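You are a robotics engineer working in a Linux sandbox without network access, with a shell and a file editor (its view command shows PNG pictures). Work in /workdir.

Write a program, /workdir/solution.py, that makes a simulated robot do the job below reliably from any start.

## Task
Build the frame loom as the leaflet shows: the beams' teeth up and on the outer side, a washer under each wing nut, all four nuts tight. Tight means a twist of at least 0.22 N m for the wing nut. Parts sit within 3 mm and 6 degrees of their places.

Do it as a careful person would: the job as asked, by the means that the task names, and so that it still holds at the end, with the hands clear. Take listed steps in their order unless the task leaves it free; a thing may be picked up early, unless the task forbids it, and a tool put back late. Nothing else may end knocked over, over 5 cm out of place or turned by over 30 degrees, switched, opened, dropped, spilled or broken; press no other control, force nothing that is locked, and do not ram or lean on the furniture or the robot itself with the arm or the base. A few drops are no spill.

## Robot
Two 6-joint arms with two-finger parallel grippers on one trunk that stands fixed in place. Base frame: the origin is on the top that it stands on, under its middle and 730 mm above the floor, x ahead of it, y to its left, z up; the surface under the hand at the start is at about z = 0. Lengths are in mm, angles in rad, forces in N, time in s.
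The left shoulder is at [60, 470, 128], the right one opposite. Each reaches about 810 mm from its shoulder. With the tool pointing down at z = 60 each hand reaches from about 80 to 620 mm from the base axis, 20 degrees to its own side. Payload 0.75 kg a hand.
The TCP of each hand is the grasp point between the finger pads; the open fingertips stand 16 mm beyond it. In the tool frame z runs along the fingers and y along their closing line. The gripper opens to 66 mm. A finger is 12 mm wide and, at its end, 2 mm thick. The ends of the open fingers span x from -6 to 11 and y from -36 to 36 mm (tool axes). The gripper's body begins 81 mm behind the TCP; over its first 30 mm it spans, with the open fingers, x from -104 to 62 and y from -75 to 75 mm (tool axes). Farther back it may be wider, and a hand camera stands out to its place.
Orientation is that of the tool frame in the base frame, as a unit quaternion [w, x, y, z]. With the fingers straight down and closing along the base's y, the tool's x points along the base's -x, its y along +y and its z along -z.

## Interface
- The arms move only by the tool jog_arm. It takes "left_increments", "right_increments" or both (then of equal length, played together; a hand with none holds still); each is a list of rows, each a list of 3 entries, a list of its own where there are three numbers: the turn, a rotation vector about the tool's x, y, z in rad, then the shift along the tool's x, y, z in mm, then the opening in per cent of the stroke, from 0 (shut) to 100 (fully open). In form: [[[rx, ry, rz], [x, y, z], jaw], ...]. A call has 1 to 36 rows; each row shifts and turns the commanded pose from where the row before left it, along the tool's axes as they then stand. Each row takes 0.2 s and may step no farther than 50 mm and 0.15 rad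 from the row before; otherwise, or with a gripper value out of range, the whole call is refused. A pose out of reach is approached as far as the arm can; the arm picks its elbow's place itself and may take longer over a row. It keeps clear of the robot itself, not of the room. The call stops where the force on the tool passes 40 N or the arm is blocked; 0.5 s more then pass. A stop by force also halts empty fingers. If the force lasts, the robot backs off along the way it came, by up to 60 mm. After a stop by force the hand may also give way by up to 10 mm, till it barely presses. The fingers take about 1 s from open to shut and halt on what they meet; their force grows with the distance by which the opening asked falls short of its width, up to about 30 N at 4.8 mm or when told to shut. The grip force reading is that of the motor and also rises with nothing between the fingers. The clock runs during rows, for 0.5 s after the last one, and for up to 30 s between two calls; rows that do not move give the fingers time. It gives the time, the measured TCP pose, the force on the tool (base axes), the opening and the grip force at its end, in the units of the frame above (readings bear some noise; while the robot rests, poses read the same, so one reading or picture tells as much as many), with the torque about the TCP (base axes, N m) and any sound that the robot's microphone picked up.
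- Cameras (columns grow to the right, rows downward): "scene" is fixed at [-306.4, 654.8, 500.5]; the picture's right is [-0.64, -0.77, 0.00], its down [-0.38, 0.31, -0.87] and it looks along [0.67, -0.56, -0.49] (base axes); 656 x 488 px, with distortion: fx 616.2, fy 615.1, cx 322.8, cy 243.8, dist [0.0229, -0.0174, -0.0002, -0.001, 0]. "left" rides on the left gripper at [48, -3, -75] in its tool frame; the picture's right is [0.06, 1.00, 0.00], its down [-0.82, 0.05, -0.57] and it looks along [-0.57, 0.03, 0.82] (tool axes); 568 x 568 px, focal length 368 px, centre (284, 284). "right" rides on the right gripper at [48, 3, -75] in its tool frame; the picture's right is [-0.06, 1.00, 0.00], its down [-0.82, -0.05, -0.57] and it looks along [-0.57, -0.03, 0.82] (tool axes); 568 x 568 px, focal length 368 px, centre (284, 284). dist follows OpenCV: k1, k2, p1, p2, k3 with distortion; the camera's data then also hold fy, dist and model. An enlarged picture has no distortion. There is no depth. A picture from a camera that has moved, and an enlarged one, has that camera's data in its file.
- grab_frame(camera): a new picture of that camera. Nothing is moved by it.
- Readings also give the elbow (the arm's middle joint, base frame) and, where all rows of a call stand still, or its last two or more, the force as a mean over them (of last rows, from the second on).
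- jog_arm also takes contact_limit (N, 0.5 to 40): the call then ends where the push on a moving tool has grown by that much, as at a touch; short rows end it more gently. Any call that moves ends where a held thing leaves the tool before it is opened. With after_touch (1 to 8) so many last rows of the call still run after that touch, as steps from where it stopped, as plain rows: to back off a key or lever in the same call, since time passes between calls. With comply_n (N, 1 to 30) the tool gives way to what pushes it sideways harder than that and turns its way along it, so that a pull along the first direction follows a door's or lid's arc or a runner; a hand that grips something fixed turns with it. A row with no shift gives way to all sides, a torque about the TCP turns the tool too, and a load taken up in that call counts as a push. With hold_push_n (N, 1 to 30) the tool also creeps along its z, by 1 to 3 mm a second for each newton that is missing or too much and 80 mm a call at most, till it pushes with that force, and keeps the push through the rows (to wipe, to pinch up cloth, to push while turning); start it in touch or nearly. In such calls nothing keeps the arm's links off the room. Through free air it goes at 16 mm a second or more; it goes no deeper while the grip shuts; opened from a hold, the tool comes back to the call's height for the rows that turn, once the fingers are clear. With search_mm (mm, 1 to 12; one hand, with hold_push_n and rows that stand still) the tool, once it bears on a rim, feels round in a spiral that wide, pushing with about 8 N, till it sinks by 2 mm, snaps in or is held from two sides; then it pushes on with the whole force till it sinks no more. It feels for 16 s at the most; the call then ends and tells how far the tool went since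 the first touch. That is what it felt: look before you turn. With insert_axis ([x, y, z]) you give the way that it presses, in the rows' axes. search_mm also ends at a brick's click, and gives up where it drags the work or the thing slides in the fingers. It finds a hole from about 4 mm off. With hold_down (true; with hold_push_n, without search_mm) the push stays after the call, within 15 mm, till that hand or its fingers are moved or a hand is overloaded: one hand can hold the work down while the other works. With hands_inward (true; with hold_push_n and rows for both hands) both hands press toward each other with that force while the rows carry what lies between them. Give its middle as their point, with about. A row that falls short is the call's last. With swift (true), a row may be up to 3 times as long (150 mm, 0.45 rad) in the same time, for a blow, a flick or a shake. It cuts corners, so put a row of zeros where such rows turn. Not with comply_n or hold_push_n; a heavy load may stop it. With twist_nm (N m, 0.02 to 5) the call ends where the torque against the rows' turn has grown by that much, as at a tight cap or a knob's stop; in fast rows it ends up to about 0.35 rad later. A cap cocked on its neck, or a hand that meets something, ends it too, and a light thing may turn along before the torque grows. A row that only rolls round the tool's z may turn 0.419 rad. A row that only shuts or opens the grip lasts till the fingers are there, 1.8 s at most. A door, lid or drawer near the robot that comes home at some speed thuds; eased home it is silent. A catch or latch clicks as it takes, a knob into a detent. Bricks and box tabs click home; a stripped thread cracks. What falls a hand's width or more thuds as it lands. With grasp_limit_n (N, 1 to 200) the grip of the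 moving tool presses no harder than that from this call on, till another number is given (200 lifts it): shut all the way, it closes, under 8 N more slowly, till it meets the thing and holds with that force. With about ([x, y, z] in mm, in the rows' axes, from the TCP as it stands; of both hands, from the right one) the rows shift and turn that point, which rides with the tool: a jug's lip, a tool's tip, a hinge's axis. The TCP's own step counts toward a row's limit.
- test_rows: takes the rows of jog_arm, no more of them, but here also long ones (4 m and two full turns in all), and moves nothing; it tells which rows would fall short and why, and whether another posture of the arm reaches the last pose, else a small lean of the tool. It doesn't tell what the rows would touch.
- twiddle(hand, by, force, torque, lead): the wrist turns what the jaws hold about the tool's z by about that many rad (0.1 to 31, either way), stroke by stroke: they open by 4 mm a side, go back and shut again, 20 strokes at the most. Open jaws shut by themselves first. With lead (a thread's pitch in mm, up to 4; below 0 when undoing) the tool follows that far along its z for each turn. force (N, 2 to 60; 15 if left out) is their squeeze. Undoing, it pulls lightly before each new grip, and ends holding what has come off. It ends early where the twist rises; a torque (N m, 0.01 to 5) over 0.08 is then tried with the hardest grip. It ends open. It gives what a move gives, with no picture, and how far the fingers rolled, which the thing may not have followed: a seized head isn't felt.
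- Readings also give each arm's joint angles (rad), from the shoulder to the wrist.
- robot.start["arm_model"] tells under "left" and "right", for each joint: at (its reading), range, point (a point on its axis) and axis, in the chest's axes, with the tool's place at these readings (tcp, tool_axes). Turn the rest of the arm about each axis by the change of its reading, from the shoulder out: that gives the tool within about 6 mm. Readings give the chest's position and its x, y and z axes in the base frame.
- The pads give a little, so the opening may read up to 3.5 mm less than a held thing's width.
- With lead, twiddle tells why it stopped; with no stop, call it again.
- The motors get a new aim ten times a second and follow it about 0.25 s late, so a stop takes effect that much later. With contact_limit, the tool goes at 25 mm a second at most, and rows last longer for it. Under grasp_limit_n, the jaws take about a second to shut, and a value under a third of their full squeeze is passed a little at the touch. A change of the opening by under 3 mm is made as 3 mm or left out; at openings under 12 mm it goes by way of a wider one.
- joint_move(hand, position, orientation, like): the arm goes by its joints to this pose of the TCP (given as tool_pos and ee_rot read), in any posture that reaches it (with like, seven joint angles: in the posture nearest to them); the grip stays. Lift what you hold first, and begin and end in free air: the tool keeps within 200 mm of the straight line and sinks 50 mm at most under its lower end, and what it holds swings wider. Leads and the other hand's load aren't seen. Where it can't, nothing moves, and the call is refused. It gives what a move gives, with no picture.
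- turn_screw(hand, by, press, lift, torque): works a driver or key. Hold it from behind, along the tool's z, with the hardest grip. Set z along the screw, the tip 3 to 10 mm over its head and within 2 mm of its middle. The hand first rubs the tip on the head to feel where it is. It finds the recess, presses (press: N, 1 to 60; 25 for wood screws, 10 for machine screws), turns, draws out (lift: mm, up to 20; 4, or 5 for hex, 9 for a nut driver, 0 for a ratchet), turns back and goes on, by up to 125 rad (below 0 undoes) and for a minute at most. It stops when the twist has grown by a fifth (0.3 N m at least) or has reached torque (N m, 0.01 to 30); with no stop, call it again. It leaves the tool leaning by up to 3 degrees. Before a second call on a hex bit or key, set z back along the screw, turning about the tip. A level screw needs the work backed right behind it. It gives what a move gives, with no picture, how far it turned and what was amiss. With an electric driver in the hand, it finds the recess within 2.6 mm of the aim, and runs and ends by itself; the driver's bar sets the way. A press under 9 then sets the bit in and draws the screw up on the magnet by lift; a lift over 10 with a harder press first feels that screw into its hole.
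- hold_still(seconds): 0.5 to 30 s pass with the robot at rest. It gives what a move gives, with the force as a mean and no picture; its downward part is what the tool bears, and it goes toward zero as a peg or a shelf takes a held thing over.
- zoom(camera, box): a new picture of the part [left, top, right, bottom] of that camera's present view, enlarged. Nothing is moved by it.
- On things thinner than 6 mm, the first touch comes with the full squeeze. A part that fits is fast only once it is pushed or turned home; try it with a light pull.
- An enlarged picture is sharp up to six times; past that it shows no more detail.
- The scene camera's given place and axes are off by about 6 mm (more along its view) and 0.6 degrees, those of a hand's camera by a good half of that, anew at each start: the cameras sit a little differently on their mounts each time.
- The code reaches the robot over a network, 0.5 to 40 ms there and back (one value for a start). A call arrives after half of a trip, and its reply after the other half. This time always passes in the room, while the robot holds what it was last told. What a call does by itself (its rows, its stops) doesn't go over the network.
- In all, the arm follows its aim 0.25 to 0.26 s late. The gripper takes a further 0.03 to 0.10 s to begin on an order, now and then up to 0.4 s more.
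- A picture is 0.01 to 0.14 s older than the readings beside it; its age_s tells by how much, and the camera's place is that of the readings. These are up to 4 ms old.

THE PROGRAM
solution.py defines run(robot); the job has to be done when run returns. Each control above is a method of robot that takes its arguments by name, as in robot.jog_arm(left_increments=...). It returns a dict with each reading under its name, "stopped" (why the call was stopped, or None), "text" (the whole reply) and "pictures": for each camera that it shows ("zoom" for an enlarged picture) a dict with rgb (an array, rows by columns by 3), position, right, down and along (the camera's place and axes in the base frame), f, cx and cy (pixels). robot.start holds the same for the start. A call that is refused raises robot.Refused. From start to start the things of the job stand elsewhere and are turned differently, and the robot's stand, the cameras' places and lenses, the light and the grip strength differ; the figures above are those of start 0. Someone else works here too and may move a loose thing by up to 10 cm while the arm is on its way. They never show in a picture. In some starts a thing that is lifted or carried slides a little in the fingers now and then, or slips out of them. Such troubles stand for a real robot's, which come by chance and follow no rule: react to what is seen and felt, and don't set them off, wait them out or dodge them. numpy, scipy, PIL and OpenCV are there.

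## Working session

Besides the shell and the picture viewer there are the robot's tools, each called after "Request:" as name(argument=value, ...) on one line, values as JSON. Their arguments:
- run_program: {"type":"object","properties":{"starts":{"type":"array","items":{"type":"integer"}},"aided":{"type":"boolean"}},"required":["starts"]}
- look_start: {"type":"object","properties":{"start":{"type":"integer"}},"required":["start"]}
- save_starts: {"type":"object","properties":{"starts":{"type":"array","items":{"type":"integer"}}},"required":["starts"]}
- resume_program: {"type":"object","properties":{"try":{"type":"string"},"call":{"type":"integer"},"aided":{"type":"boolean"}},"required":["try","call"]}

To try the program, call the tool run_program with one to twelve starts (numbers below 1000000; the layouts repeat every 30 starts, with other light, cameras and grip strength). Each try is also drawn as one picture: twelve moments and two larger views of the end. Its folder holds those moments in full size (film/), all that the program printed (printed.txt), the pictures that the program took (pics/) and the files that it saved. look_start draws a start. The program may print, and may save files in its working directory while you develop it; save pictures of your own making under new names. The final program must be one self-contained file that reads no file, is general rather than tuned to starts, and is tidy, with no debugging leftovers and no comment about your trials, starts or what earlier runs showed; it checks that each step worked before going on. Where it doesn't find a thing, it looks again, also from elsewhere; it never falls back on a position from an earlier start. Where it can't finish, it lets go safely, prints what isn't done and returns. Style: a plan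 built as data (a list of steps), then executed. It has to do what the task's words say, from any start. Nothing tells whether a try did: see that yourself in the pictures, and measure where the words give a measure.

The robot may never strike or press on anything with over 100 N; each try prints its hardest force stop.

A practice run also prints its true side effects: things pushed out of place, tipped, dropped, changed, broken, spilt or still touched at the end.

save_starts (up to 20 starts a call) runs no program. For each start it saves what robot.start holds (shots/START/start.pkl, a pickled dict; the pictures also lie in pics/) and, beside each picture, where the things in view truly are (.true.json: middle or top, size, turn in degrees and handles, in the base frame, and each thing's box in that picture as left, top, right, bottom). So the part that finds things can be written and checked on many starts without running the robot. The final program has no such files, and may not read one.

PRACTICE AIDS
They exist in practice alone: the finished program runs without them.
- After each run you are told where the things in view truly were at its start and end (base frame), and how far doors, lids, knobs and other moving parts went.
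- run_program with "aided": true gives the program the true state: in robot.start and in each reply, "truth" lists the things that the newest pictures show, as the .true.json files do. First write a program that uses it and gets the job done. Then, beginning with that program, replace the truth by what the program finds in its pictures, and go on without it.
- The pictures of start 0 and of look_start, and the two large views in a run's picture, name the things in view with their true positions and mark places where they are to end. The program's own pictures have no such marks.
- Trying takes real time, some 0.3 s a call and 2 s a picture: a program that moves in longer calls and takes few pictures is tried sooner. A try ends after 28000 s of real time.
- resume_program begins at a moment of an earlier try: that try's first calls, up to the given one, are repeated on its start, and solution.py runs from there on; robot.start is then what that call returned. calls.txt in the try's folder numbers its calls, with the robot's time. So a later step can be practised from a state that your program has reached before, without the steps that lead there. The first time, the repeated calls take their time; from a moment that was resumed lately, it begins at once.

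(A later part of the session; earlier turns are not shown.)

Request:
run_program(starts=[117,118,119,120,121,122,123,124,125,126,127,128])

```text
start 117: the program ran to its end; ended at 1580 s after 1193 calls; force stops 0; side effects: none; picture: runs/054_start117/film.png
truly, at the start (base frame, mm): loom frame middle [405.0, 107.0, 23.0], turned -93.0 degrees; warp beam middle [382.0, 308.0, 12.0], turned -87.0 degrees; warp beam middle [417.0, 385.0, 12.0], turned -90.0 degrees; washer middle [352.0, -124.0, 17.0], turned 82.0 degrees; washer middle [395.0, -129.0, 17.0], turned 82.0 degrees; washer middle [439.0, -135.0, 17.0], turned 82.0 degrees; washer middle [482.0, -141.0, 17.0], turned 82.0 degrees; heddle block middle [206.0, 43.0, 20.0], turned 151.0 degrees; heddle block middle [269.0, -185.0, 20.0], turned -4.0 degrees; heddle bar middle [397.0, 479.0, 12.0], turned 68.0 degrees; lease stick middle [123.0, 131.0, 5.0], turned 110.0 degrees; wing nut middle [143.0, -99.0, 7.0], turned 27.0 degrees; wing nut middle [204.0, -24.0, 7.0], turned -51.0 degrees; wing nut middle [420.0, -268.0, 7.0], turned 178.0 degrees; wing nut middle [283.0, -87.0, 7.0], turned 158.0 degrees; parts board middle [413.0, -164.0, 8.0], turned -98.0 degrees
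truly, at the end (base frame, mm): loom frame middle [329.0, 231.0, 23.0], turned -95.0 degrees; warp beam middle [341.0, 361.0, 31.0], turned 85.0 degrees; warp beam middle [318.0, 101.0, 31.0], turned -95.0 degrees; washer middle [256.0, 368.0, 37.0], turned 24.0 degrees; washer middle [425.0, 353.0, 37.0], turned 142.0 degrees; washer middle [232.0, 110.0, 37.0], turned -35.0 degrees; washer middle [402.0, 95.0, 37.0], turned -2.0 degrees; heddle block middle [242.0, 214.0, 40.0], turned 85.0 degrees; heddle block middle [411.0, 199.0, 40.0], turned 85.0 degrees; heddle bar middle [326.0, 207.0, 52.0], turned 85.0 degrees; lease stick middle [334.0, 291.0, 25.0], turned -95.0 degrees; wing nut middle [232.0, 110.0, 46.0], turned 22.0 degrees; wing nut middle [256.0, 369.0, 47.0], turned -34.0 degrees; wing nut middle [402.0, 94.0, 46.0], turned -122.0 degrees; wing nut middle [425.0, 353.0, 47.0], turned 56.0 degrees; kit box left lid wing middle [259.0, -546.0, 2.0], turned to 0.0 degrees (shut 90.0, open 0.0)
truly, parts that move: kit box lid flap turns from 90 (shut) to 0 (open) degrees: 0 at the start, 0 to 0 on the way, 0 at the end; kit box left lid wing turns from 90 (shut) to 0 (open) degrees: 0 at the start, 0 to 0 on the way, 0 at the end; kit box lid turns from 90 (shut) to 0 (open) degrees: 0 at the start, 0 to 0 on the way, 0 at the end
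wing nut 4: the fingers missed the wing nut on its bolt
The loom is built.

start 118: the program ran to its end; ended at 1640 s after 1189 calls; force stops 0; side effects: none; picture: runs/054_start118/film.png
truly, at the start (base frame, mm): loom frame middle [401.0, 101.0, 23.0], turned -95.0 degrees; warp beam middle [359.0, 303.0, 12.0], turned -91.0 degrees; warp beam middle [525.0, 375.0, 12.0], turned -81.0 degrees; washer middle [331.0, -137.0, 17.0], turned 94.0 degrees; washer middle [375.0, -135.0, 17.0], turned 94.0 degrees; washer middle [419.0, -132.0, 17.0], turned 94.0 degrees; washer middle [463.0, -129.0, 17.0], turned 94.0 degrees; heddle block middle [166.0, -24.0, 20.0], turned 33.0 degrees; heddle block middle [273.0, -280.0, 20.0], turned 83.0 degrees; heddle bar middle [362.0, 455.0, 12.0], turned -79.0 degrees; lease stick middle [173.0, 162.0, 5.0], turned 84.0 degrees; wing nut middle [306.0, -183.0, 7.0], turned -153.0 degrees; wing nut middle [177.0, -121.0, 7.0], turned -141.0 degrees; wing nut middle [524.0, -205.0, 7.0], turned -101.0 degrees; wing nut middle [205.0, -238.0, 7.0], turned 58.0 degrees; parts board middle [399.0, -165.0, 8.0], turned -86.0 degrees
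truly, at the end (base frame, mm): loom frame middle [305.0, 189.0, 23.0], turned -97.0 degrees; warp beam middle [322.0, 317.0, 31.0], turned 83.0 degrees; warp beam middle [289.0, 60.0, 31.0], turned -97.0 degrees; washer middle [237.0, 329.0, 37.0], turned -157.0 degrees; washer middle [405.0, 307.0, 37.0], turned 140.0 degrees; washer middle [204.0, 71.0, 37.0], turned 1.0 degrees; heddle block middle [217.0, 174.0, 40.0], turned 83.0 degrees; heddle block middle [386.0, 153.0, 40.0], turned -97.0 degrees; heddle bar middle [301.0, 164.0, 52.0], turned -14.0 degrees; lease stick middle [313.0, 248.0, 25.0], turned 83.0 degrees; wing nut middle [406.0, 307.0, 47.0], turned 57.0 degrees; wing nut middle [237.0, 328.0, 46.0], turned 140.0 degrees; wing nut middle [373.0, 49.0, 46.0], turned 21.0 degrees; wing nut middle [204.0, 71.0, 47.0], turned -160.0 degrees; kit box left lid wing middle [260.0, -546.0, 2.0], turned to 0.0 degrees (shut 90.0, open 0.0); kit box lid flap middle [370.0, -458.0, 2.0], turned to 0.0 degrees (shut 90.0, open 0.0)
truly, parts that move: kit box right lid wing turns from 90 (shut) to 0 (open) degrees: 0 at the start, 0 to 0 on the way, 0 at the end; kit box lid flap turns from 90 (shut) to 0 (open) degrees: 0 at the start, 0 to 0 on the way, 0 at the end; kit box lid turns from 90 (shut) to 0 (open) degrees: 0 at the start, 0 to 0 on the way, 0 at the end; kit box left lid wing turns from 90 (shut) to 0 (open) degrees: 0 at the start, 0 to 0 on the way, 0 at the end
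heddle bar: stopped in row 1 (left hand): the held thing left the tool; the commanded pose is now the measured one
The loom is built.

start 119: the program ran to its end; ended at 1600 s after 1216 calls; force stops 0; side effects: none; picture: runs/054_start119/film.png
truly, at the start (base frame, mm): loom frame middle [382.0, 93.0, 23.0], turned -95.0 degrees; warp beam middle [390.0, 290.0, 12.0], turned -88.0 degrees; warp beam middle [379.0, 483.0, 12.0], turned -84.0 degrees; washer middle [296.0, -143.0, 17.0], turned 101.0 degrees; washer middle [339.0, -134.0, 17.0], turned 101.0 degrees; washer middle [382.0, -126.0, 17.0], turned 101.0 degrees; washer middle [425.0, -117.0, 17.0], turned 101.0 degrees; heddle block middle [89.0, 57.0, 20.0], turned 166.0 degrees; heddle block middle [184.0, -157.0, 20.0], turned -61.0 degrees; heddle bar middle [390.0, 355.0, 12.0], turned 95.0 degrees; lease stick middle [130.0, 182.0, 5.0], turned -107.0 degrees; wing nut middle [223.0, 57.0, 7.0], turned 135.0 degrees; wing nut middle [573.0, -179.0, 7.0], turned 18.0 degrees; wing nut middle [232.0, -18.0, 7.0], turned -107.0 degrees; parts board middle [367.0, -161.0, 8.0], turned -79.0 degrees; leaflet middle [634.0, 127.0, 133.0], turned -89.0 degrees
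truly, at the end (base frame, mm): loom frame middle [359.0, 224.0, 23.0], turned -98.0 degrees; warp beam middle [377.0, 353.0, 31.0], turned 82.0 degrees; warp beam middle [341.0, 96.0, 31.0], turned -98.0 degrees; washer middle [293.0, 364.0, 37.0], turned 22.0 degrees; washer middle [461.0, 341.0, 37.0], turned -38.0 degrees; washer middle [257.0, 108.0, 37.0], turned 143.0 degrees; washer middle [425.0, 84.0, 37.0], turned 81.0 degrees; heddle block middle [272.0, 211.0, 40.0], turned -98.0 degrees; heddle block middle [440.0, 188.0, 40.0], turned 82.0 degrees; heddle bar middle [355.0, 200.0, 52.0], turned 82.0 degrees; lease stick middle [367.0, 283.0, 25.0], turned 82.0 degrees; wing nut middle [293.0, 365.0, 46.0], turned -9.0 degrees; wing nut middle [425.0, 84.0, 47.0], turned -103.0 degrees; wing nut middle [257.0, 107.0, 47.0], turned 24.0 degrees; wing nut middle [461.0, 341.0, 47.0], turned -92.0 degrees; kit box left lid wing middle [259.0, -546.0, 2.0], turned to 0.0 degrees (shut 90.0, open 0.0)
truly, parts that move: kit box lid flap turns from 90 (shut) to 0 (open) degrees: 0 at the start, 0 to 0 on the way, 0 at the end; kit box lid turns from 90 (shut) to 0 (open) degrees: 0 at the start, 0 to 0 on the way, 0 at the end; kit box left lid wing turns from 90 (shut) to 0 (open) degrees: 0 at the start, 0 to 0 on the way, 0 at the end
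The loom is built.

start 120: the program ran to its end; ended at 1685 s after 1234 calls; force stops 0; side effects: none; picture: runs/054_start120/film.png
truly, at the start (base frame, mm): loom frame middle [405.0, 100.0, 23.0], turned -92.0 degrees; warp beam middle [321.0, 314.0, 12.0], turned -90.0 degrees; warp beam middle [390.0, 371.0, 12.0], turned -90.0 degrees; washer middle [353.0, -147.0, 17.0], turned 94.0 degrees; washer middle [397.0, -144.0, 17.0], turned 94.0 degrees; washer middle [441.0, -141.0, 17.0], turned 94.0 degrees; washer middle [485.0, -138.0, 17.0], turned 94.0 degrees; heddle block middle [164.0, 61.0, 20.0], turned 94.0 degrees; heddle block middle [343.0, -306.0, 20.0], turned 170.0 degrees; heddle bar middle [331.0, 468.0, 12.0], turned 92.0 degrees; lease stick middle [141.0, 253.0, 5.0], turned -85.0 degrees; wing nut middle [204.0, -230.0, 7.0], turned 175.0 degrees; wing nut middle [548.0, -191.0, 7.0], turned -97.0 degrees; wing nut middle [275.0, -212.0, 7.0], turned 120.0 degrees; wing nut middle [249.0, 9.0, 7.0], turned 92.0 degrees; parts board middle [421.0, -174.0, 8.0], turned -86.0 degrees
truly, at the end (base frame, mm): loom frame middle [348.0, 218.0, 23.0], turned -95.0 degrees; warp beam middle [360.0, 347.0, 31.0], turned 85.0 degrees; warp beam middle [337.0, 89.0, 31.0], turned -95.0 degrees; washer middle [253.0, 96.0, 37.0], turned 145.0 degrees; washer middle [421.0, 81.0, 37.0], turned -7.0 degrees; heddle block middle [262.0, 201.0, 40.0], turned -95.0 degrees; heddle block middle [431.0, 185.0, 40.0], turned -95.0 degrees; heddle bar middle [345.0, 193.0, 52.0], turned 85.0 degrees; lease stick middle [353.0, 278.0, 25.0], turned 85.0 degrees; wing nut middle [252.0, 96.0, 46.0], turned -154.0 degrees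; wing nut middle [445.0, 340.0, 47.0], turned 57.0 degrees; wing nut middle [421.0, 81.0, 47.0], turned -123.0 degrees; wing nut middle [275.0, 355.0, 47.0], turned 150.0 degrees; kit box left lid wing middle [259.0, -546.0, 2.0], turned to 0.0 degrees (shut 90.0, open 0.0); kit box lid flap middle [370.0, -458.0, 2.0], turned to 0.0 degrees (shut 90.0, open 0.0); kit box lid middle [370.0, -549.0, 2.0], turned to 0.0 degrees (shut 90.0, open 0.0)
truly, parts that move: kit box lid flap turns from 90 (shut) to 0 (open) degrees: 0 at the start, 0 to 0 on the way, 0 at the end; kit box lid turns from 90 (shut) to 0 (open) degrees: 0 at the start, 0 to 0 on the way, 0 at the end; kit box left lid wing turns from 90 (shut) to 0 (open) degrees: 0 at the start, 0 to 0 on the way, 0 at the end
wing nut 2: the wing nut does not lie as it seemed to
wing nut 2: the wing nut is not where it was
The loom is built.

start 121: the program ran to its end; ended at 1527 s after 1127 calls; force stops 0; side effects: none; picture: runs/054_start121/film.png
truly, at the start (base frame, mm): loom frame middle [372.0, 113.0, 23.0], turned -94.0 degrees; warp beam middle [399.0, 312.0, 12.0], turned -87.0 degrees; warp beam middle [502.0, 377.0, 12.0], turned 83.0 degrees; washer middle [344.0, -128.0, 17.0], turned 90.0 degrees; washer middle [388.0, -128.0, 17.0], turned 90.0 degrees; washer middle [432.0, -128.0, 17.0], turned 90.0 degrees; washer middle [476.0, -128.0, 17.0], turned 90.0 degrees; heddle block middle [202.0, -67.0, 20.0], turned 84.0 degrees; heddle block middle [199.0, 17.0, 20.0], turned -13.0 degrees; heddle bar middle [358.0, 477.0, 12.0], turned 66.0 degrees; lease stick middle [122.0, 204.0, 5.0], turned 164.0 degrees; wing nut middle [296.0, -124.0, 7.0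], turned -48.0 degrees; wing nut middle [389.0, -75.0, 7.0], turned 178.0 degrees; wing nut middle [254.0, -219.0, 7.0], turned 10.0 degrees; wing nut middle [189.0, -174.0, 7.0], turned -7.0 degrees; parts board middle [410.0, -160.0, 8.0], turned -90.0 degrees
truly, at the end (base frame, mm): loom frame middle [339.0, 204.0, 23.0], turned -96.0 degrees; warp beam middle [351.0, 333.0, 31.0], turned 84.0 degrees; warp beam middle [327.0, 75.0, 31.0], turned -96.0 degrees; washer middle [411.0, 67.0, 37.0], turned -7.0 degrees; heddle block middle [422.0, 171.0, 40.0], turned -96.0 degrees; heddle block middle [252.0, 188.0, 40.0], turned 84.0 degrees; heddle bar middle [336.0, 180.0, 52.0], turned 84.0 degrees; lease stick middle [345.0, 263.0, 25.0], turned -96.0 degrees; wing nut middle [436.0, 325.0, 47.0], turned -124.0 degrees; wing nut middle [267.0, 342.0, 47.0], turned -36.0 degrees; wing nut middle [411.0, 66.0, 47.0], turned -121.0 degrees; wing nut middle [242.0, 83.0, 46.0], turned 13.0 degrees; kit box left lid wing middle [260.0, -546.0, 2.0], turned to 0.0 degrees (shut 90.0, open 0.0); kit box lid flap middle [370.0, -458.0, 2.0], turned to 0.0 degrees (shut 90.0, open 0.0); kit box lid middle [370.0, -549.0, 2.0], turned to 0.0 degrees (shut 90.0, open 0.0); kit box left back ear middle [249.0, -646.0, 2.0], turned to 0.0 degrees (shut 90.0, open 0.0)
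truly, parts that move: kit box left lid wing turns from 90 (shut) to 0 (open) degrees: 0 at the start, 0 to 0 on the way, 0 at the end; kit box lid flap turns from 90 (shut) to 0 (open) degrees: 0 at the start, 0 to 0 on the way, 0 at the end; kit box lid turns from 90 (shut) to 0 (open) degrees: 0 at the start, 0 to 0 on the way, 0 at the end; kit box left back ear turns from 90 (shut) to 0 (open) degrees: 0 at the start, 0 to 0 on the way, 0 at the end
wing nut 2: the wing nut does not lie as it seemed to
The loom is built.

start 122: the program ran to its end; ended at 1650 s after 1274 calls; force stops 0; side effects: none; picture: runs/054_start122/film.png
truly, at the start (base frame, mm): loom frame middle [388.0, 82.0, 23.0], turned -94.0 degrees; warp beam middle [391.0, 291.0, 12.0], turned -82.0 degrees; warp beam middle [415.0, 367.0, 12.0], turned -87.0 degrees; washer middle [344.0, -128.0, 17.0], turned 90.0 degrees; washer middle [388.0, -128.0, 17.0], turned 90.0 degrees; washer middle [432.0, -128.0, 17.0], turned 90.0 degrees; washer middle [476.0, -128.0, 17.0], turned 90.0 degrees; heddle block middle [201.0, -178.0, 20.0], turned -124.0 degrees; heddle block middle [239.0, 174.0, 20.0], turned -73.0 degrees; heddle bar middle [470.0, 463.0, 12.0], turned -113.0 degrees; lease stick middle [107.0, 163.0, 5.0], turned -126.0 degrees; wing nut middle [279.0, -261.0, 7.0], turned -147.0 degrees; wing nut middle [197.0, -107.0, 7.0], turned 58.0 degrees; wing nut middle [168.0, -55.0, 7.0], turned -119.0 degrees; wing nut middle [468.0, -255.0, 7.0], turned 28.0 degrees; parts board middle [410.0, -160.0, 8.0], turned -90.0 degrees
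truly, at the end (base frame, mm): loom frame middle [302.0, 187.0, 23.0], turned -100.0 degrees; warp beam middle [324.0, 315.0, 31.0], turned 81.0 degrees; warp beam middle [281.0, 59.0, 31.0], turned -99.0 degrees; washer middle [364.0, 45.0, 37.0], turned -114.0 degrees; washer middle [240.0, 329.0, 37.0], turned -159.0 degrees; washer middle [196.0, 74.0, 37.0], turned -62.0 degrees; heddle block middle [382.0, 148.0, 40.0], turned -100.0 degrees; heddle block middle [214.0, 176.0, 40.0], turned 80.0 degrees; heddle bar middle [296.0, 163.0, 52.0], turned -100.0 degrees; lease stick middle [312.0, 246.0, 25.0], turned 80.0 degrees; wing nut middle [197.0, 73.0, 47.0], turned 24.0 degrees; wing nut middle [408.0, 301.0, 47.0], turned -128.0 degrees; wing nut middle [241.0, 329.0, 46.0], turned -40.0 degrees; wing nut middle [364.0, 44.0, 46.0], turned -7.0 degrees; kit box left lid wing middle [259.0, -546.0, 2.0], turned to 0.0 degrees (shut 90.0, open 0.0); kit box lid flap middle [370.0, -458.0, 2.0], turned to 0.0 degrees (shut 90.0, open 0.0)
truly, parts that move: kit box lid flap turns from 90 (shut) to 0 (open) degrees: 0 at the start, 0 to 0 on the way, 0 at the end; kit box left lid wing turns from 90 (shut) to 0 (open) degrees: 0 at the start, 0 to 0 on the way, 0 at the end; kit box lid turns from 90 (shut) to 0 (open) degrees: 0 at the start, 0 to 0 on the way, 0 at the end
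washer 1: the way leads out of reach
washer 4: the washer is not where it was
wing nut 3: the wing nut does not lie as it seemed to
The loom is built.

start 123: the program ran to its end; ended at 1568 s after 1178 calls; force stops 0; side effects: none; picture: runs/054_start123/film.png
truly, at the start (base frame, mm): loom frame middle [382.0, 146.0, 23.0], turned 91.0 degrees; warp beam middle [419.0, 359.0, 12.0], turned -93.0 degrees; warp beam middle [452.0, 433.0, 12.0], turned -88.0 degrees; washer middle [344.0, -78.0, 17.0], turned 90.0 degrees; washer middle [388.0, -78.0, 17.0], turned 90.0 degrees; washer middle [432.0, -78.0, 17.0], turned 90.0 degrees; washer middle [476.0, -78.0, 17.0], turned 90.0 degrees; heddle block middle [195.0, 66.0, 20.0], turned 38.0 degrees; heddle block middle [141.0, -48.0, 20.0], turned -164.0 degrees; heddle bar middle [366.0, 518.0, 12.0], turned 97.0 degrees; lease stick middle [172.0, 229.0, 5.0], turned 41.0 degrees; wing nut middle [285.0, -109.0, 7.0], turned 116.0 degrees; wing nut middle [239.0, -208.0, 7.0], turned 6.0 degrees; wing nut middle [533.0, -174.0, 7.0], turned -149.0 degrees; wing nut middle [290.0, -175.0, 7.0], turned 98.0 degrees; parts board middle [410.0, -110.0, 8.0], turned -90.0 degrees
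truly, at the end (base frame, mm): loom frame middle [354.0, 244.0, 23.0], turned 86.0 degrees; warp beam middle [363.0, 374.0, 31.0], turned 86.0 degrees; warp beam middle [346.0, 115.0, 31.0], turned -94.0 degrees; washer middle [430.0, 109.0, 37.0], turned -4.0 degrees; washer middle [261.0, 121.0, 37.0], turned -33.0 degrees; washer middle [447.0, 369.0, 37.0], turned 146.0 degrees; washer middle [278.0, 379.0, 37.0], turned -156.0 degrees; heddle block middle [441.0, 264.0, 40.0], turned 86.0 degrees; heddle block middle [271.0, 275.0, 40.0], turned -94.0 degrees; heddle bar middle [355.0, 269.0, 52.0], turned 86.0 degrees; lease stick middle [350.0, 185.0, 25.0], turned 87.0 degrees; wing nut middle [278.0, 380.0, 46.0], turned 170.0 degrees; wing nut middle [261.0, 120.0, 46.0], turned -154.0 degrees; wing nut middle [430.0, 109.0, 46.0], turned 57.0 degrees; wing nut middle [447.0, 369.0, 46.0], turned -93.0 degrees; kit box left lid wing middle [259.0, -496.0, 2.0], turned to 0.0 degrees (shut 90.0, open 0.0)
truly, parts that move: kit box lid flap turns from 90 (shut) to 0 (open) degrees: 0 at the start, 0 to 0 on the way, 0 at the end; kit box left lid wing turns from 90 (shut) to 0 (open) degrees: 0 at the start, 0 to 0 on the way, 0 at the end; kit box lid turns from 90 (shut) to 0 (open) degrees: 0 at the start, 0 to 0 on the way, 0 at the end; kit box back wall turns from 90 (shut) to 0 (open) degrees: -0 at the start, -0 to -0 on the way, -0 at the end
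wing nut 1: the wing nut is not where it was
wing nut 1: the wing nut does not lie as it seemed to
wing nut 4: the wing nut does not lie as it seemed to
The loom is built.

start 124: the program ran to its end; ended at 1738 s after 1332 calls; force stops 0; side effects: none; picture: runs/054_start124/film.png
truly, at the start (base frame, mm): loom frame middle [367.0, 141.0, 23.0], turned -89.0 degrees; warp beam middle [241.0, 344.0, 12.0], turned -89.0 degrees; warp beam middle [348.0, 420.0, 12.0], turned -84.0 degrees; washer middle [310.0, -109.0, 17.0], turned 85.0 degrees; washer middle [354.0, -112.0, 17.0], turned 85.0 degrees; washer middle [442.0, -120.0, 17.0], turned 85.0 degrees; heddle block middle [81.0, -110.0, 20.0], turned -106.0 degrees; heddle block middle [180.0, -81.0, 20.0], turned -72.0 degrees; heddle bar middle [304.0, 499.0, 12.0], turned -95.0 degrees; lease stick middle [133.0, 82.0, 5.0], turned -82.0 degrees; wing nut middle [232.0, -56.0, 7.0], turned 87.0 degrees; wing nut middle [211.0, 4.0, 7.0], turned -149.0 degrees; wing nut middle [373.0, -197.0, 15.0], turned -171.0 degrees; wing nut middle [251.0, -203.0, 7.0], turned -66.0 degrees; parts board middle [373.0, -146.0, 8.0], turned -95.0 degrees; leaflet middle [584.0, 145.0, 133.0], turned -90.0 degrees
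truly, at the end (base frame, mm): loom frame middle [309.0, 192.0, 23.0], turned -104.0 degrees; warp beam middle [340.0, 318.0, 31.0], turned 76.0 degrees; warp beam middle [278.0, 66.0, 31.0], turned -104.0 degrees; washer middle [360.0, 46.0, 37.0], turned -15.0 degrees; heddle block middle [385.0, 147.0, 40.0], turned 76.0 degrees; heddle block middle [220.0, 188.0, 40.0], turned -104.0 degrees; heddle bar middle [302.0, 169.0, 52.0], turned -104.0 degrees; lease stick middle [323.0, 250.0, 25.0], turned -104.0 degrees; wing nut middle [423.0, 297.0, 47.0], turned -124.0 degrees; wing nut middle [258.0, 338.0, 47.0], turned -43.0 degrees; wing nut middle [195.0, 86.0, 47.0], turned -161.0 degrees; wing nut middle [360.0, 45.0, 47.0], turned -133.0 degrees; kit box left lid wing middle [209.0, -496.0, 2.0], turned to 0.0 degrees (shut 90.0, open 0.0); kit box lid middle [320.0, -499.0, 2.0], turned to 0.0 degrees (shut 90.0, open 0.0); kit box lid flap middle [320.0, -408.0, 2.0], turned to 0.0 degrees (shut 90.0, open 0.0); kit box left back ear middle [199.0, -596.0, 2.0], turned to 0.0 degrees (shut 90.0, open 0.0)
truly, parts that move: kit box left lid wing turns from 90 (shut) to 0 (open) degrees: 0 at the start, 0 to 0 on the way, 0 at the end; kit box lid turns from 90 (shut) to 0 (open) degrees: 0 at the start, 0 to 0 on the way, 0 at the end; kit box lid flap turns from 90 (shut) to 0 (open) degrees: 0 at the start, 0 to 0 on the way, 0 at the end; kit box back wall turns from 90 (shut) to 0 (open) degrees: -0 at the start, -0 to -0 on the way, -0 at the end; kit box left back ear turns from 90 (shut) to 0 (open) degrees: 0 at the start, 0 to 0 on the way, 0 at the end
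first warp beam: stopped in row 2 (left hand): the held thing left the tool; the commanded pose is now the measured one
wing nut 2: there is no room to take the wing nut
wing nut 4: stopped in row 1 (left hand): the held thing left the tool; the commanded pose is now the measured one
The loom is built.

start 125: the program ran to its end; ended at 1796 s after 1359 calls; force stops 0; side effects: none; picture: runs/054_start125/film.png
truly, at the start (base frame, mm): loom frame middle [379.0, 117.0, 23.0], turned 85.0 degrees; warp beam middle [391.0, 346.0, 12.0], turned 100.0 degrees; warp beam middle [223.0, 200.0, 12.0], turned -174.0 degrees; washer middle [322.0, -120.0, 17.0], turned 75.0 degrees; washer middle [364.0, -131.0, 17.0], turned 75.0 degrees; washer middle [407.0, -142.0, 17.0], turned 75.0 degrees; washer middle [449.0, -154.0, 17.0], turned 75.0 degrees; heddle block middle [207.0, -67.0, 20.0], turned 163.0 degrees; heddle block middle [618.0, -170.0, 20.0], turned -81.0 degrees; heddle bar middle [394.0, 474.0, 12.0], turned 124.0 degrees; lease stick middle [121.0, 195.0, 5.0], turned 1.0 degrees; wing nut middle [228.0, -202.0, 7.0], turned -28.0 degrees; wing nut middle [149.0, 9.0, 7.0], turned -41.0 degrees; wing nut middle [141.0, -80.0, 7.0], turned 132.0 degrees; wing nut middle [501.0, -248.0, 7.0], turned 36.0 degrees; parts board middle [377.0, -168.0, 8.0], turned -105.0 degrees
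truly, at the end (base frame, mm): loom frame middle [322.0, 188.0, 23.0], turned 81.0 degrees; warp beam middle [302.0, 59.0, 31.0], turned -99.0 degrees; warp beam middle [342.0, 316.0, 31.0], turned 81.0 degrees; washer middle [386.0, 46.0, 37.0], turned 50.0 degrees; washer middle [218.0, 73.0, 37.0], turned 139.0 degrees; washer middle [258.0, 329.0, 37.0], turned -15.0 degrees; heddle block middle [410.0, 199.0, 40.0], turned 81.0 degrees; heddle block middle [242.0, 226.0, 40.0], turned -99.0 degrees; heddle bar middle [326.0, 213.0, 52.0], turned 81.0 degrees; lease stick middle [313.0, 128.0, 25.0], turned 81.0 degrees; wing nut middle [218.0, 73.0, 47.0], turned 23.0 degrees; wing nut middle [426.0, 303.0, 47.0], turned -124.0 degrees; wing nut middle [386.0, 46.0, 47.0], turned -157.0 degrees; wing nut middle [258.0, 330.0, 46.0], turned -38.0 degrees; kit box left lid wing middle [259.0, -546.0, 2.0], turned to 0.0 degrees (shut 90.0, open 0.0); kit box lid flap middle [370.0, -458.0, 2.0], turned to 0.0 degrees (shut 90.0, open 0.0)
truly, parts that move: kit box right lid wing turns from 90 (shut) to 0 (open) degrees: 0 at the start, 0 to 0 on the way, 0 at the end; kit box lid flap turns from 90 (shut) to 0 (open) degrees: 0 at the start, 0 to 0 on the way, 0 at the end; kit box lid turns from 90 (shut) to 0 (open) degrees: 0 at the start, 0 to 0 on the way, 0 at the end; kit box left lid wing turns from 90 (shut) to 0 (open) degrees: 0 at the start, 0 to 0 on the way, 0 at the end
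wing nut 3: there is no free way to a place
wing nut 3: the wing nut does not lie as it seemed to
wing nut 3: the wing nut does not lie as it seemed to
wing nut 3: stopped in row 1 (right hand): the held thing left the tool; the commanded pose is now the measured one
wing nut 3: the wing nut does not lie as it seemed to
wing nut 4: the wing nut does not lie as it seemed to
The loom is built.

start 126: the program ran to its end; ended at 1642 s after 1234 calls; force stops 0; side effects: none; picture: runs/054_start126/film.png
truly, at the start (base frame, mm): loom frame middle [353.0, 128.0, 23.0], turned -96.0 degrees; warp beam middle [372.0, 321.0, 12.0], turned -90.0 degrees; warp beam middle [390.0, 371.0, 12.0], turned -90.0 degrees; washer middle [344.0, -129.0, 17.0], turned 87.0 degrees; washer middle [388.0, -132.0, 17.0], turned 87.0 degrees; washer middle [431.0, -134.0, 17.0], turned 87.0 degrees; washer middle [475.0, -136.0, 17.0], turned 87.0 degrees; heddle block middle [225.0, -263.0, 20.0], turned -5.0 degrees; heddle block middle [254.0, -83.0, 20.0], turned -156.0 degrees; heddle bar middle [462.0, 443.0, 12.0], turned 89.0 degrees; lease stick middle [116.0, 188.0, 5.0], turned -152.0 degrees; wing nut middle [146.0, -10.0, 7.0], turned 76.0 degrees; wing nut middle [185.0, 51.0, 7.0], turned -80.0 degrees; wing nut middle [299.0, -242.0, 7.0], turned 53.0 degrees; wing nut middle [363.0, -271.0, 7.0], turned 160.0 degrees; parts board middle [408.0, -165.0, 8.0], turned -93.0 degrees
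truly, at the end (base frame, mm): loom frame middle [290.0, 164.0, 23.0], turned -75.0 degrees; warp beam middle [257.0, 290.0, 31.0], turned 105.0 degrees; warp beam middle [323.0, 38.0, 31.0], turned -75.0 degrees; washer middle [404.0, 60.0, 37.0], turned 102.0 degrees; heddle block middle [379.0, 161.0, 40.0], turned 104.0 degrees; heddle block middle [214.0, 119.0, 40.0], turned 104.0 degrees; heddle bar middle [296.0, 140.0, 52.0], turned 104.0 degrees; lease stick middle [275.0, 222.0, 25.0], turned 104.0 degrees; wing nut middle [175.0, 269.0, 47.0], turned -43.0 degrees; wing nut middle [240.0, 17.0, 47.0], turned -160.0 degrees; wing nut middle [405.0, 60.0, 47.0], turned 50.0 degrees; kit box left lid wing middle [259.0, -546.0, 2.0], turned to 0.0 degrees (shut 90.0, open 0.0); kit box lid flap middle [370.0, -458.0, 2.0], turned to 0.0 degrees (shut 90.0, open 0.0); kit box lid middle [370.0, -549.0, 2.0], turned to 0.0 degrees (shut 90.0, open 0.0); kit box left back ear middle [249.0, -646.0, 2.0], turned to 0.0 degrees (shut 90.0, open 0.0); kit box back wall middle [370.0, -645.0, 2.0], turned to -0.0 degrees (shut 90.0, open 0.0)
truly, parts that move: kit box left lid wing turns from 90 (shut) to 0 (open) degrees: 0 at the start, 0 to 0 on the way, 0 at the end; kit box lid flap turns from 90 (shut) to 0 (open) degrees: 0 at the start, 0 to 0 on the way, 0 at the end; kit box lid turns from 90 (shut) to 0 (open) degrees: 0 at the start, 0 to 0 on the way, 0 at the end; kit box left back ear turns from 90 (shut) to 0 (open) degrees: 0 at the start, 0 to 0 on the way, 0 at the end; kit box back wall turns from 90 (shut) to 0 (open) degrees: -0 at the start, -0 to -0 on the way, -0 at the end
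wing nut 4: the wing nut does not lie as it seemed to
The loom is built.

start 127: the program ran to its end; ended at 1704 s after 1236 calls; force stops 0; side effects: none; picture: runs/054_start127/film.png
truly, at the start (base frame, mm): loom frame middle [381.0, 114.0, 23.0], turned -92.0 degrees; warp beam middle [472.0, 301.0, 12.0], turned -90.0 degrees; warp beam middle [372.0, 356.0, 12.0], turned -89.0 degrees; washer middle [344.0, -128.0, 17.0], turned 90.0 degrees; washer middle [388.0, -128.0, 17.0], turned 90.0 degrees; washer middle [432.0, -128.0, 17.0], turned 90.0 degrees; washer middle [476.0, -128.0, 17.0], turned 90.0 degrees; heddle block middle [218.0, 11.0, 20.0], turned -46.0 degrees; heddle block middle [140.0, -75.0, 20.0], turned -27.0 degrees; heddle bar middle [372.0, 424.0, 12.0], turned -84.0 degrees; lease stick middle [162.0, 278.0, 5.0], turned -164.0 degrees; wing nut middle [236.0, -138.0, 7.0], turned -19.0 degrees; wing nut middle [321.0, -81.0, 7.0], turned 171.0 degrees; wing nut middle [303.0, -137.0, 7.0], turned -86.0 degrees; parts board middle [410.0, -160.0, 8.0], turned -90.0 degrees; leaflet middle [623.0, 51.0, 133.0], turned -89.0 degrees
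truly, at the end (base frame, mm): loom frame middle [316.0, 193.0, 23.0], turned -96.0 degrees; warp beam middle [330.0, 322.0, 31.0], turned 84.0 degrees; warp beam middle [302.0, 64.0, 31.0], turned -96.0 degrees; washer middle [218.0, 73.0, 37.0], turned 146.0 degrees; washer middle [415.0, 312.0, 37.0], turned -59.0 degrees; washer middle [246.0, 331.0, 37.0], turned 60.0 degrees; washer middle [386.0, 55.0, 37.0], turned 173.0 degrees; heddle block middle [229.0, 178.0, 40.0], turned -97.0 degrees; heddle block middle [398.0, 159.0, 40.0], turned -96.0 degrees; heddle bar middle [314.0, 168.0, 52.0], turned -97.0 degrees; lease stick middle [323.0, 253.0, 25.0], turned -96.0 degrees; wing nut middle [415.0, 313.0, 47.0], turned 56.0 degrees; wing nut middle [246.0, 331.0, 47.0], turned -35.0 degrees; wing nut middle [387.0, 54.0, 46.0], turned 54.0 degrees; wing nut middle [218.0, 73.0, 46.0], turned 23.0 degrees; kit box left lid wing middle [260.0, -546.0, 2.0], turned to 0.0 degrees (shut 90.0, open 0.0)
truly, parts that move: kit box lid flap turns from 90 (shut) to 0 (open) degrees: 0 at the start, 0 to 0 on the way, 0 at the end; kit box lid turns from 90 (shut) to 0 (open) degrees: 0 at the start, 0 to 0 on the way, 0 at the end; kit box left lid wing turns from 90 (shut) to 0 (open) degrees: 0 at the start, 0 to 0 on the way, 0 at the end
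wing nut 2: the wing nut is not where it was
wing nut 2: stopped in row 2 (right hand): the held thing left the tool; the commanded pose is now the measured one
wing nut 2: the wing nut does not lie as it seemed to
The loom is built.

start 128: the program ran to its end; ended at 1834 s after 1407 calls; force stops 0; side effects: none; picture: runs/054_start128/film.png
truly, at the start (base frame, mm): loom frame middle [389.0, 99.0, 23.0], turned -92.0 degrees; warp beam middle [230.0, 287.0, 12.0], turned -4.0 degrees; warp beam middle [424.0, 396.0, 12.0], turned -99.0 degrees; washer middle [362.0, -107.0, 17.0], turned 80.0 degrees; washer middle [405.0, -115.0, 17.0], turned 80.0 degrees; washer middle [449.0, -122.0, 17.0], turned 80.0 degrees; washer middle [492.0, -130.0, 17.0], turned 80.0 degrees; heddle block middle [225.0, -83.0, 20.0], turned 129.0 degrees; heddle block middle [217.0, -245.0, 20.0], turned 179.0 degrees; heddle bar middle [425.0, 477.0, 12.0], turned 88.0 degrees; lease stick middle [124.0, 30.0, 5.0], turned 22.0 degrees; wing nut middle [298.0, -192.0, 7.0], turned 18.0 degrees; wing nut middle [402.0, -210.0, 15.0], turned 15.0 degrees; wing nut middle [490.0, -248.0, 7.0], turned 93.0 degrees; wing nut middle [557.0, -189.0, 7.0], turned 109.0 degrees; parts board middle [422.0, -150.0, 8.0], turned -100.0 degrees
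truly, at the end (base frame, mm): loom frame middle [317.0, 184.0, 23.0], turned -106.0 degrees; warp beam middle [353.0, 309.0, 31.0], turned 74.0 degrees; warp beam middle [281.0, 59.0, 31.0], turned -106.0 degrees; washer middle [199.0, 82.0, 37.0], turned -42.0 degrees; washer middle [434.0, 285.0, 37.0], turned 133.0 degrees; washer middle [271.0, 332.0, 37.0], turned -165.0 degrees; washer middle [362.0, 35.0, 37.0], turned -83.0 degrees; heddle block middle [228.0, 183.0, 40.0], turned -106.0 degrees; heddle block middle [392.0, 136.0, 40.0], turned -106.0 degrees; heddle bar middle [308.0, 160.0, 52.0], turned 74.0 degrees; lease stick middle [333.0, 241.0, 25.0], turned 74.0 degrees; wing nut middle [271.0, 332.0, 46.0], turned -19.0 degrees; wing nut middle [363.0, 35.0, 46.0], turned -137.0 degrees; wing nut middle [434.0, 285.0, 46.0], turned 75.0 degrees; wing nut middle [199.0, 82.0, 47.0], turned 15.0 degrees; kit box left lid wing middle [260.0, -546.0, 2.0], turned to 0.0 degrees (shut 90.0, open 0.0)
truly, parts that move: kit box lid flap turns from 90 (shut) to 0 (open) degrees: 0 at the start, 0 to 0 on the way, 0 at the end; kit box lid turns from 90 (shut) to 0 (open) degrees: 0 at the start, 0 to 0 on the way, 0 at the end; kit box left lid wing turns from 90 (shut) to 0 (open) degrees: 0 at the start, 0 to 0 on the way, 0 at the end
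wing nut 1: the wing nut does not lie as it seemed to
wing nut 2: the wing nut does not lie as it seemed to
wing nut 2: the fingers missed the wing nut
wing nut 3: the fingers missed the wing nut
wing nut 3: the wing nut is not where it was
wing nut 3: the wing nut does not lie as it seemed to
wing nut 4: the wing nut does not lie as it seemed to
wing nut 4: the fingers missed the wing nut on its bolt
The loom is built.
```

```bash
cd /workdir; ls runs | tail -15; ls runs/054_start118; cmp solution.py dev/final_v2.py && echo same
```

```text
053_start163
053_start168
053_start99
054_start117
054_start118
054_start119
054_start120
054_start121
054_start122
054_start123
054_start124
054_start125
054_start126
054_start127
054_start128
calls.txt
film
film.png
pics
printed.txt
solution.py
same
```

View /workdir/runs/054_start118/film.png

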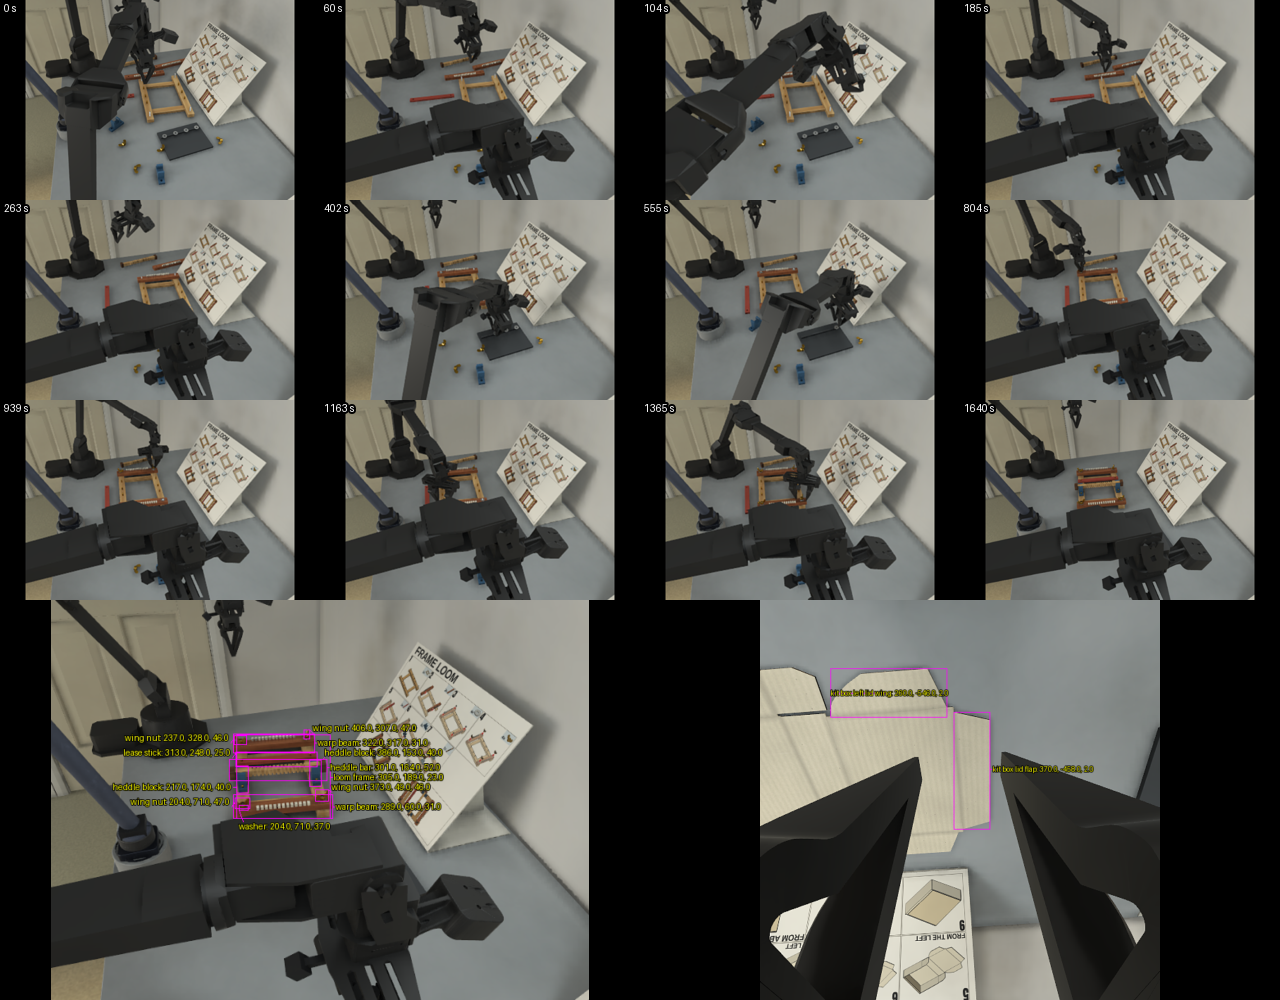

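View /workdir/runs/054_start126/film.png

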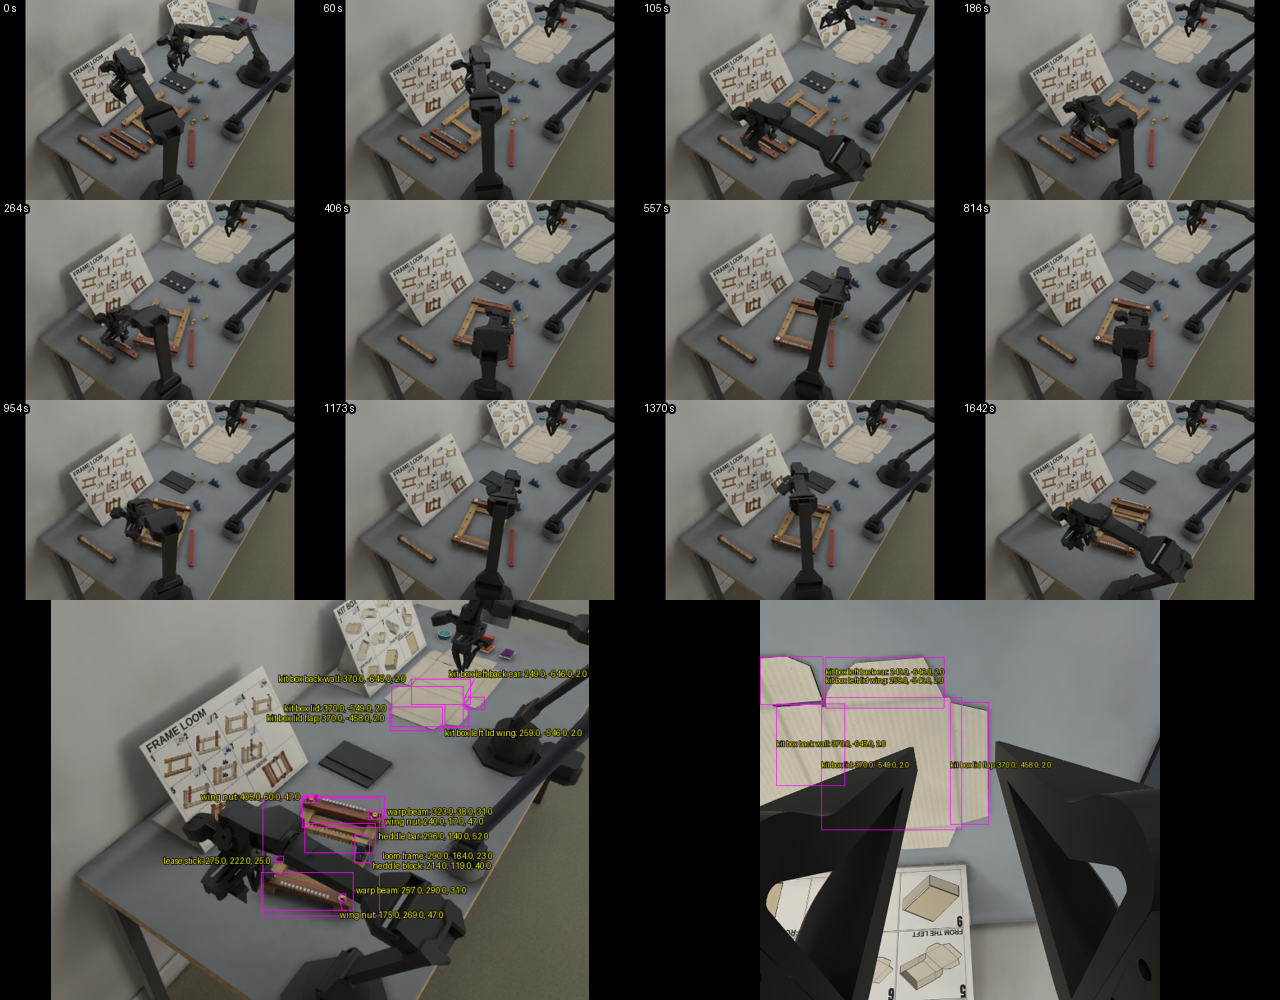

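```bash
cd /workdir; cat runs/054_start118/printed.txt | tail -30; ls runs/054_start118/pics | tail -12; ls runs/054_start118/film; echo; cat runs/054_start126/printed.txt | tail; ls runs/054_start126/pics | tail -12; cat tools/pics.py
```

```text
heddle bar: stopped in row 1 (left hand): the held thing left the tool; the commanded pose is now the measured one
The loom is built.
961_zoom.json
961_zoom.png
973_zoom.json
973_zoom.png
974_zoom.json
974_zoom.png
992_zoom.json
992_zoom.png
993_zoom.json
993_zoom.png
999_zoom.json
999_zoom.png
00_0s.png
01_60s.png
02_104s.png
03_185s.png
04_263s.png
05_402s.png
06_555s.png
07_804s.png
08_939s.png
09_1163s.png
10_1365s.png
11_1640s.png

wing nut 4: the wing nut does not lie as it seemed to
The loom is built.
980_left.json
980_left.png
982_left.json
982_left.png
984_left.json
984_left.png
990_zoom.json
990_zoom.png
991_zoom.json
991_zoom.png
995_zoom.json
995_zoom.png
import sys,glob,cv2,os,numpy as np
run=sys.argv[1];size=int(sys.argv[2]);cols=int(sys.argv[3]);a,b=float(sys.argv[4]),float(sys.argv[5])
d='/workdir/runs/'+run
cs=[(int(l.split()[0]),float(l.split()[1])) for l in open(d+'/calls.txt') if l.split()[-1] in('zoom','grab_frame')]
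ps=[p for p in sorted(glob.glob(d+'/pics/*.png'),key=lambda p:int(os.path.basename(p).split('_')[0])) if not os.path.basename(p).startswith('000')]
ps=ps[len(ps)-len(cs):];cs=cs[len(cs)-len(ps):]
ims=[]
for (c,t),p in zip(cs,ps):
    if a<=t<=b:
        im=cv2.resize(cv2.imread(p),(size,size),interpolation=cv2.INTER_AREA);cv2.putText(im,'%d t%.0f'%(c,t),(5,15),0,.5,(0,255,255));ims.append(im)
print(len(ims))
while len(ims)%cols: ims.append(0*ims[0])
cv2.imwrite('/workdir/tmp/a.jpg',np.vstack([np.hstack(ims[i:i+cols]) for i in range(0,len(ims),cols)]))
```

```bash
cd /workdir; python3 tools/pics.py 054_start118 320 4 1500 1700; cp tmp/a.jpg tmp/a118.jpg; python3 tools/pics.py 054_start126 320 4 1560 1700; cp tmp/a.jpg tmp/a126.jpg
```

```text
17
8
```

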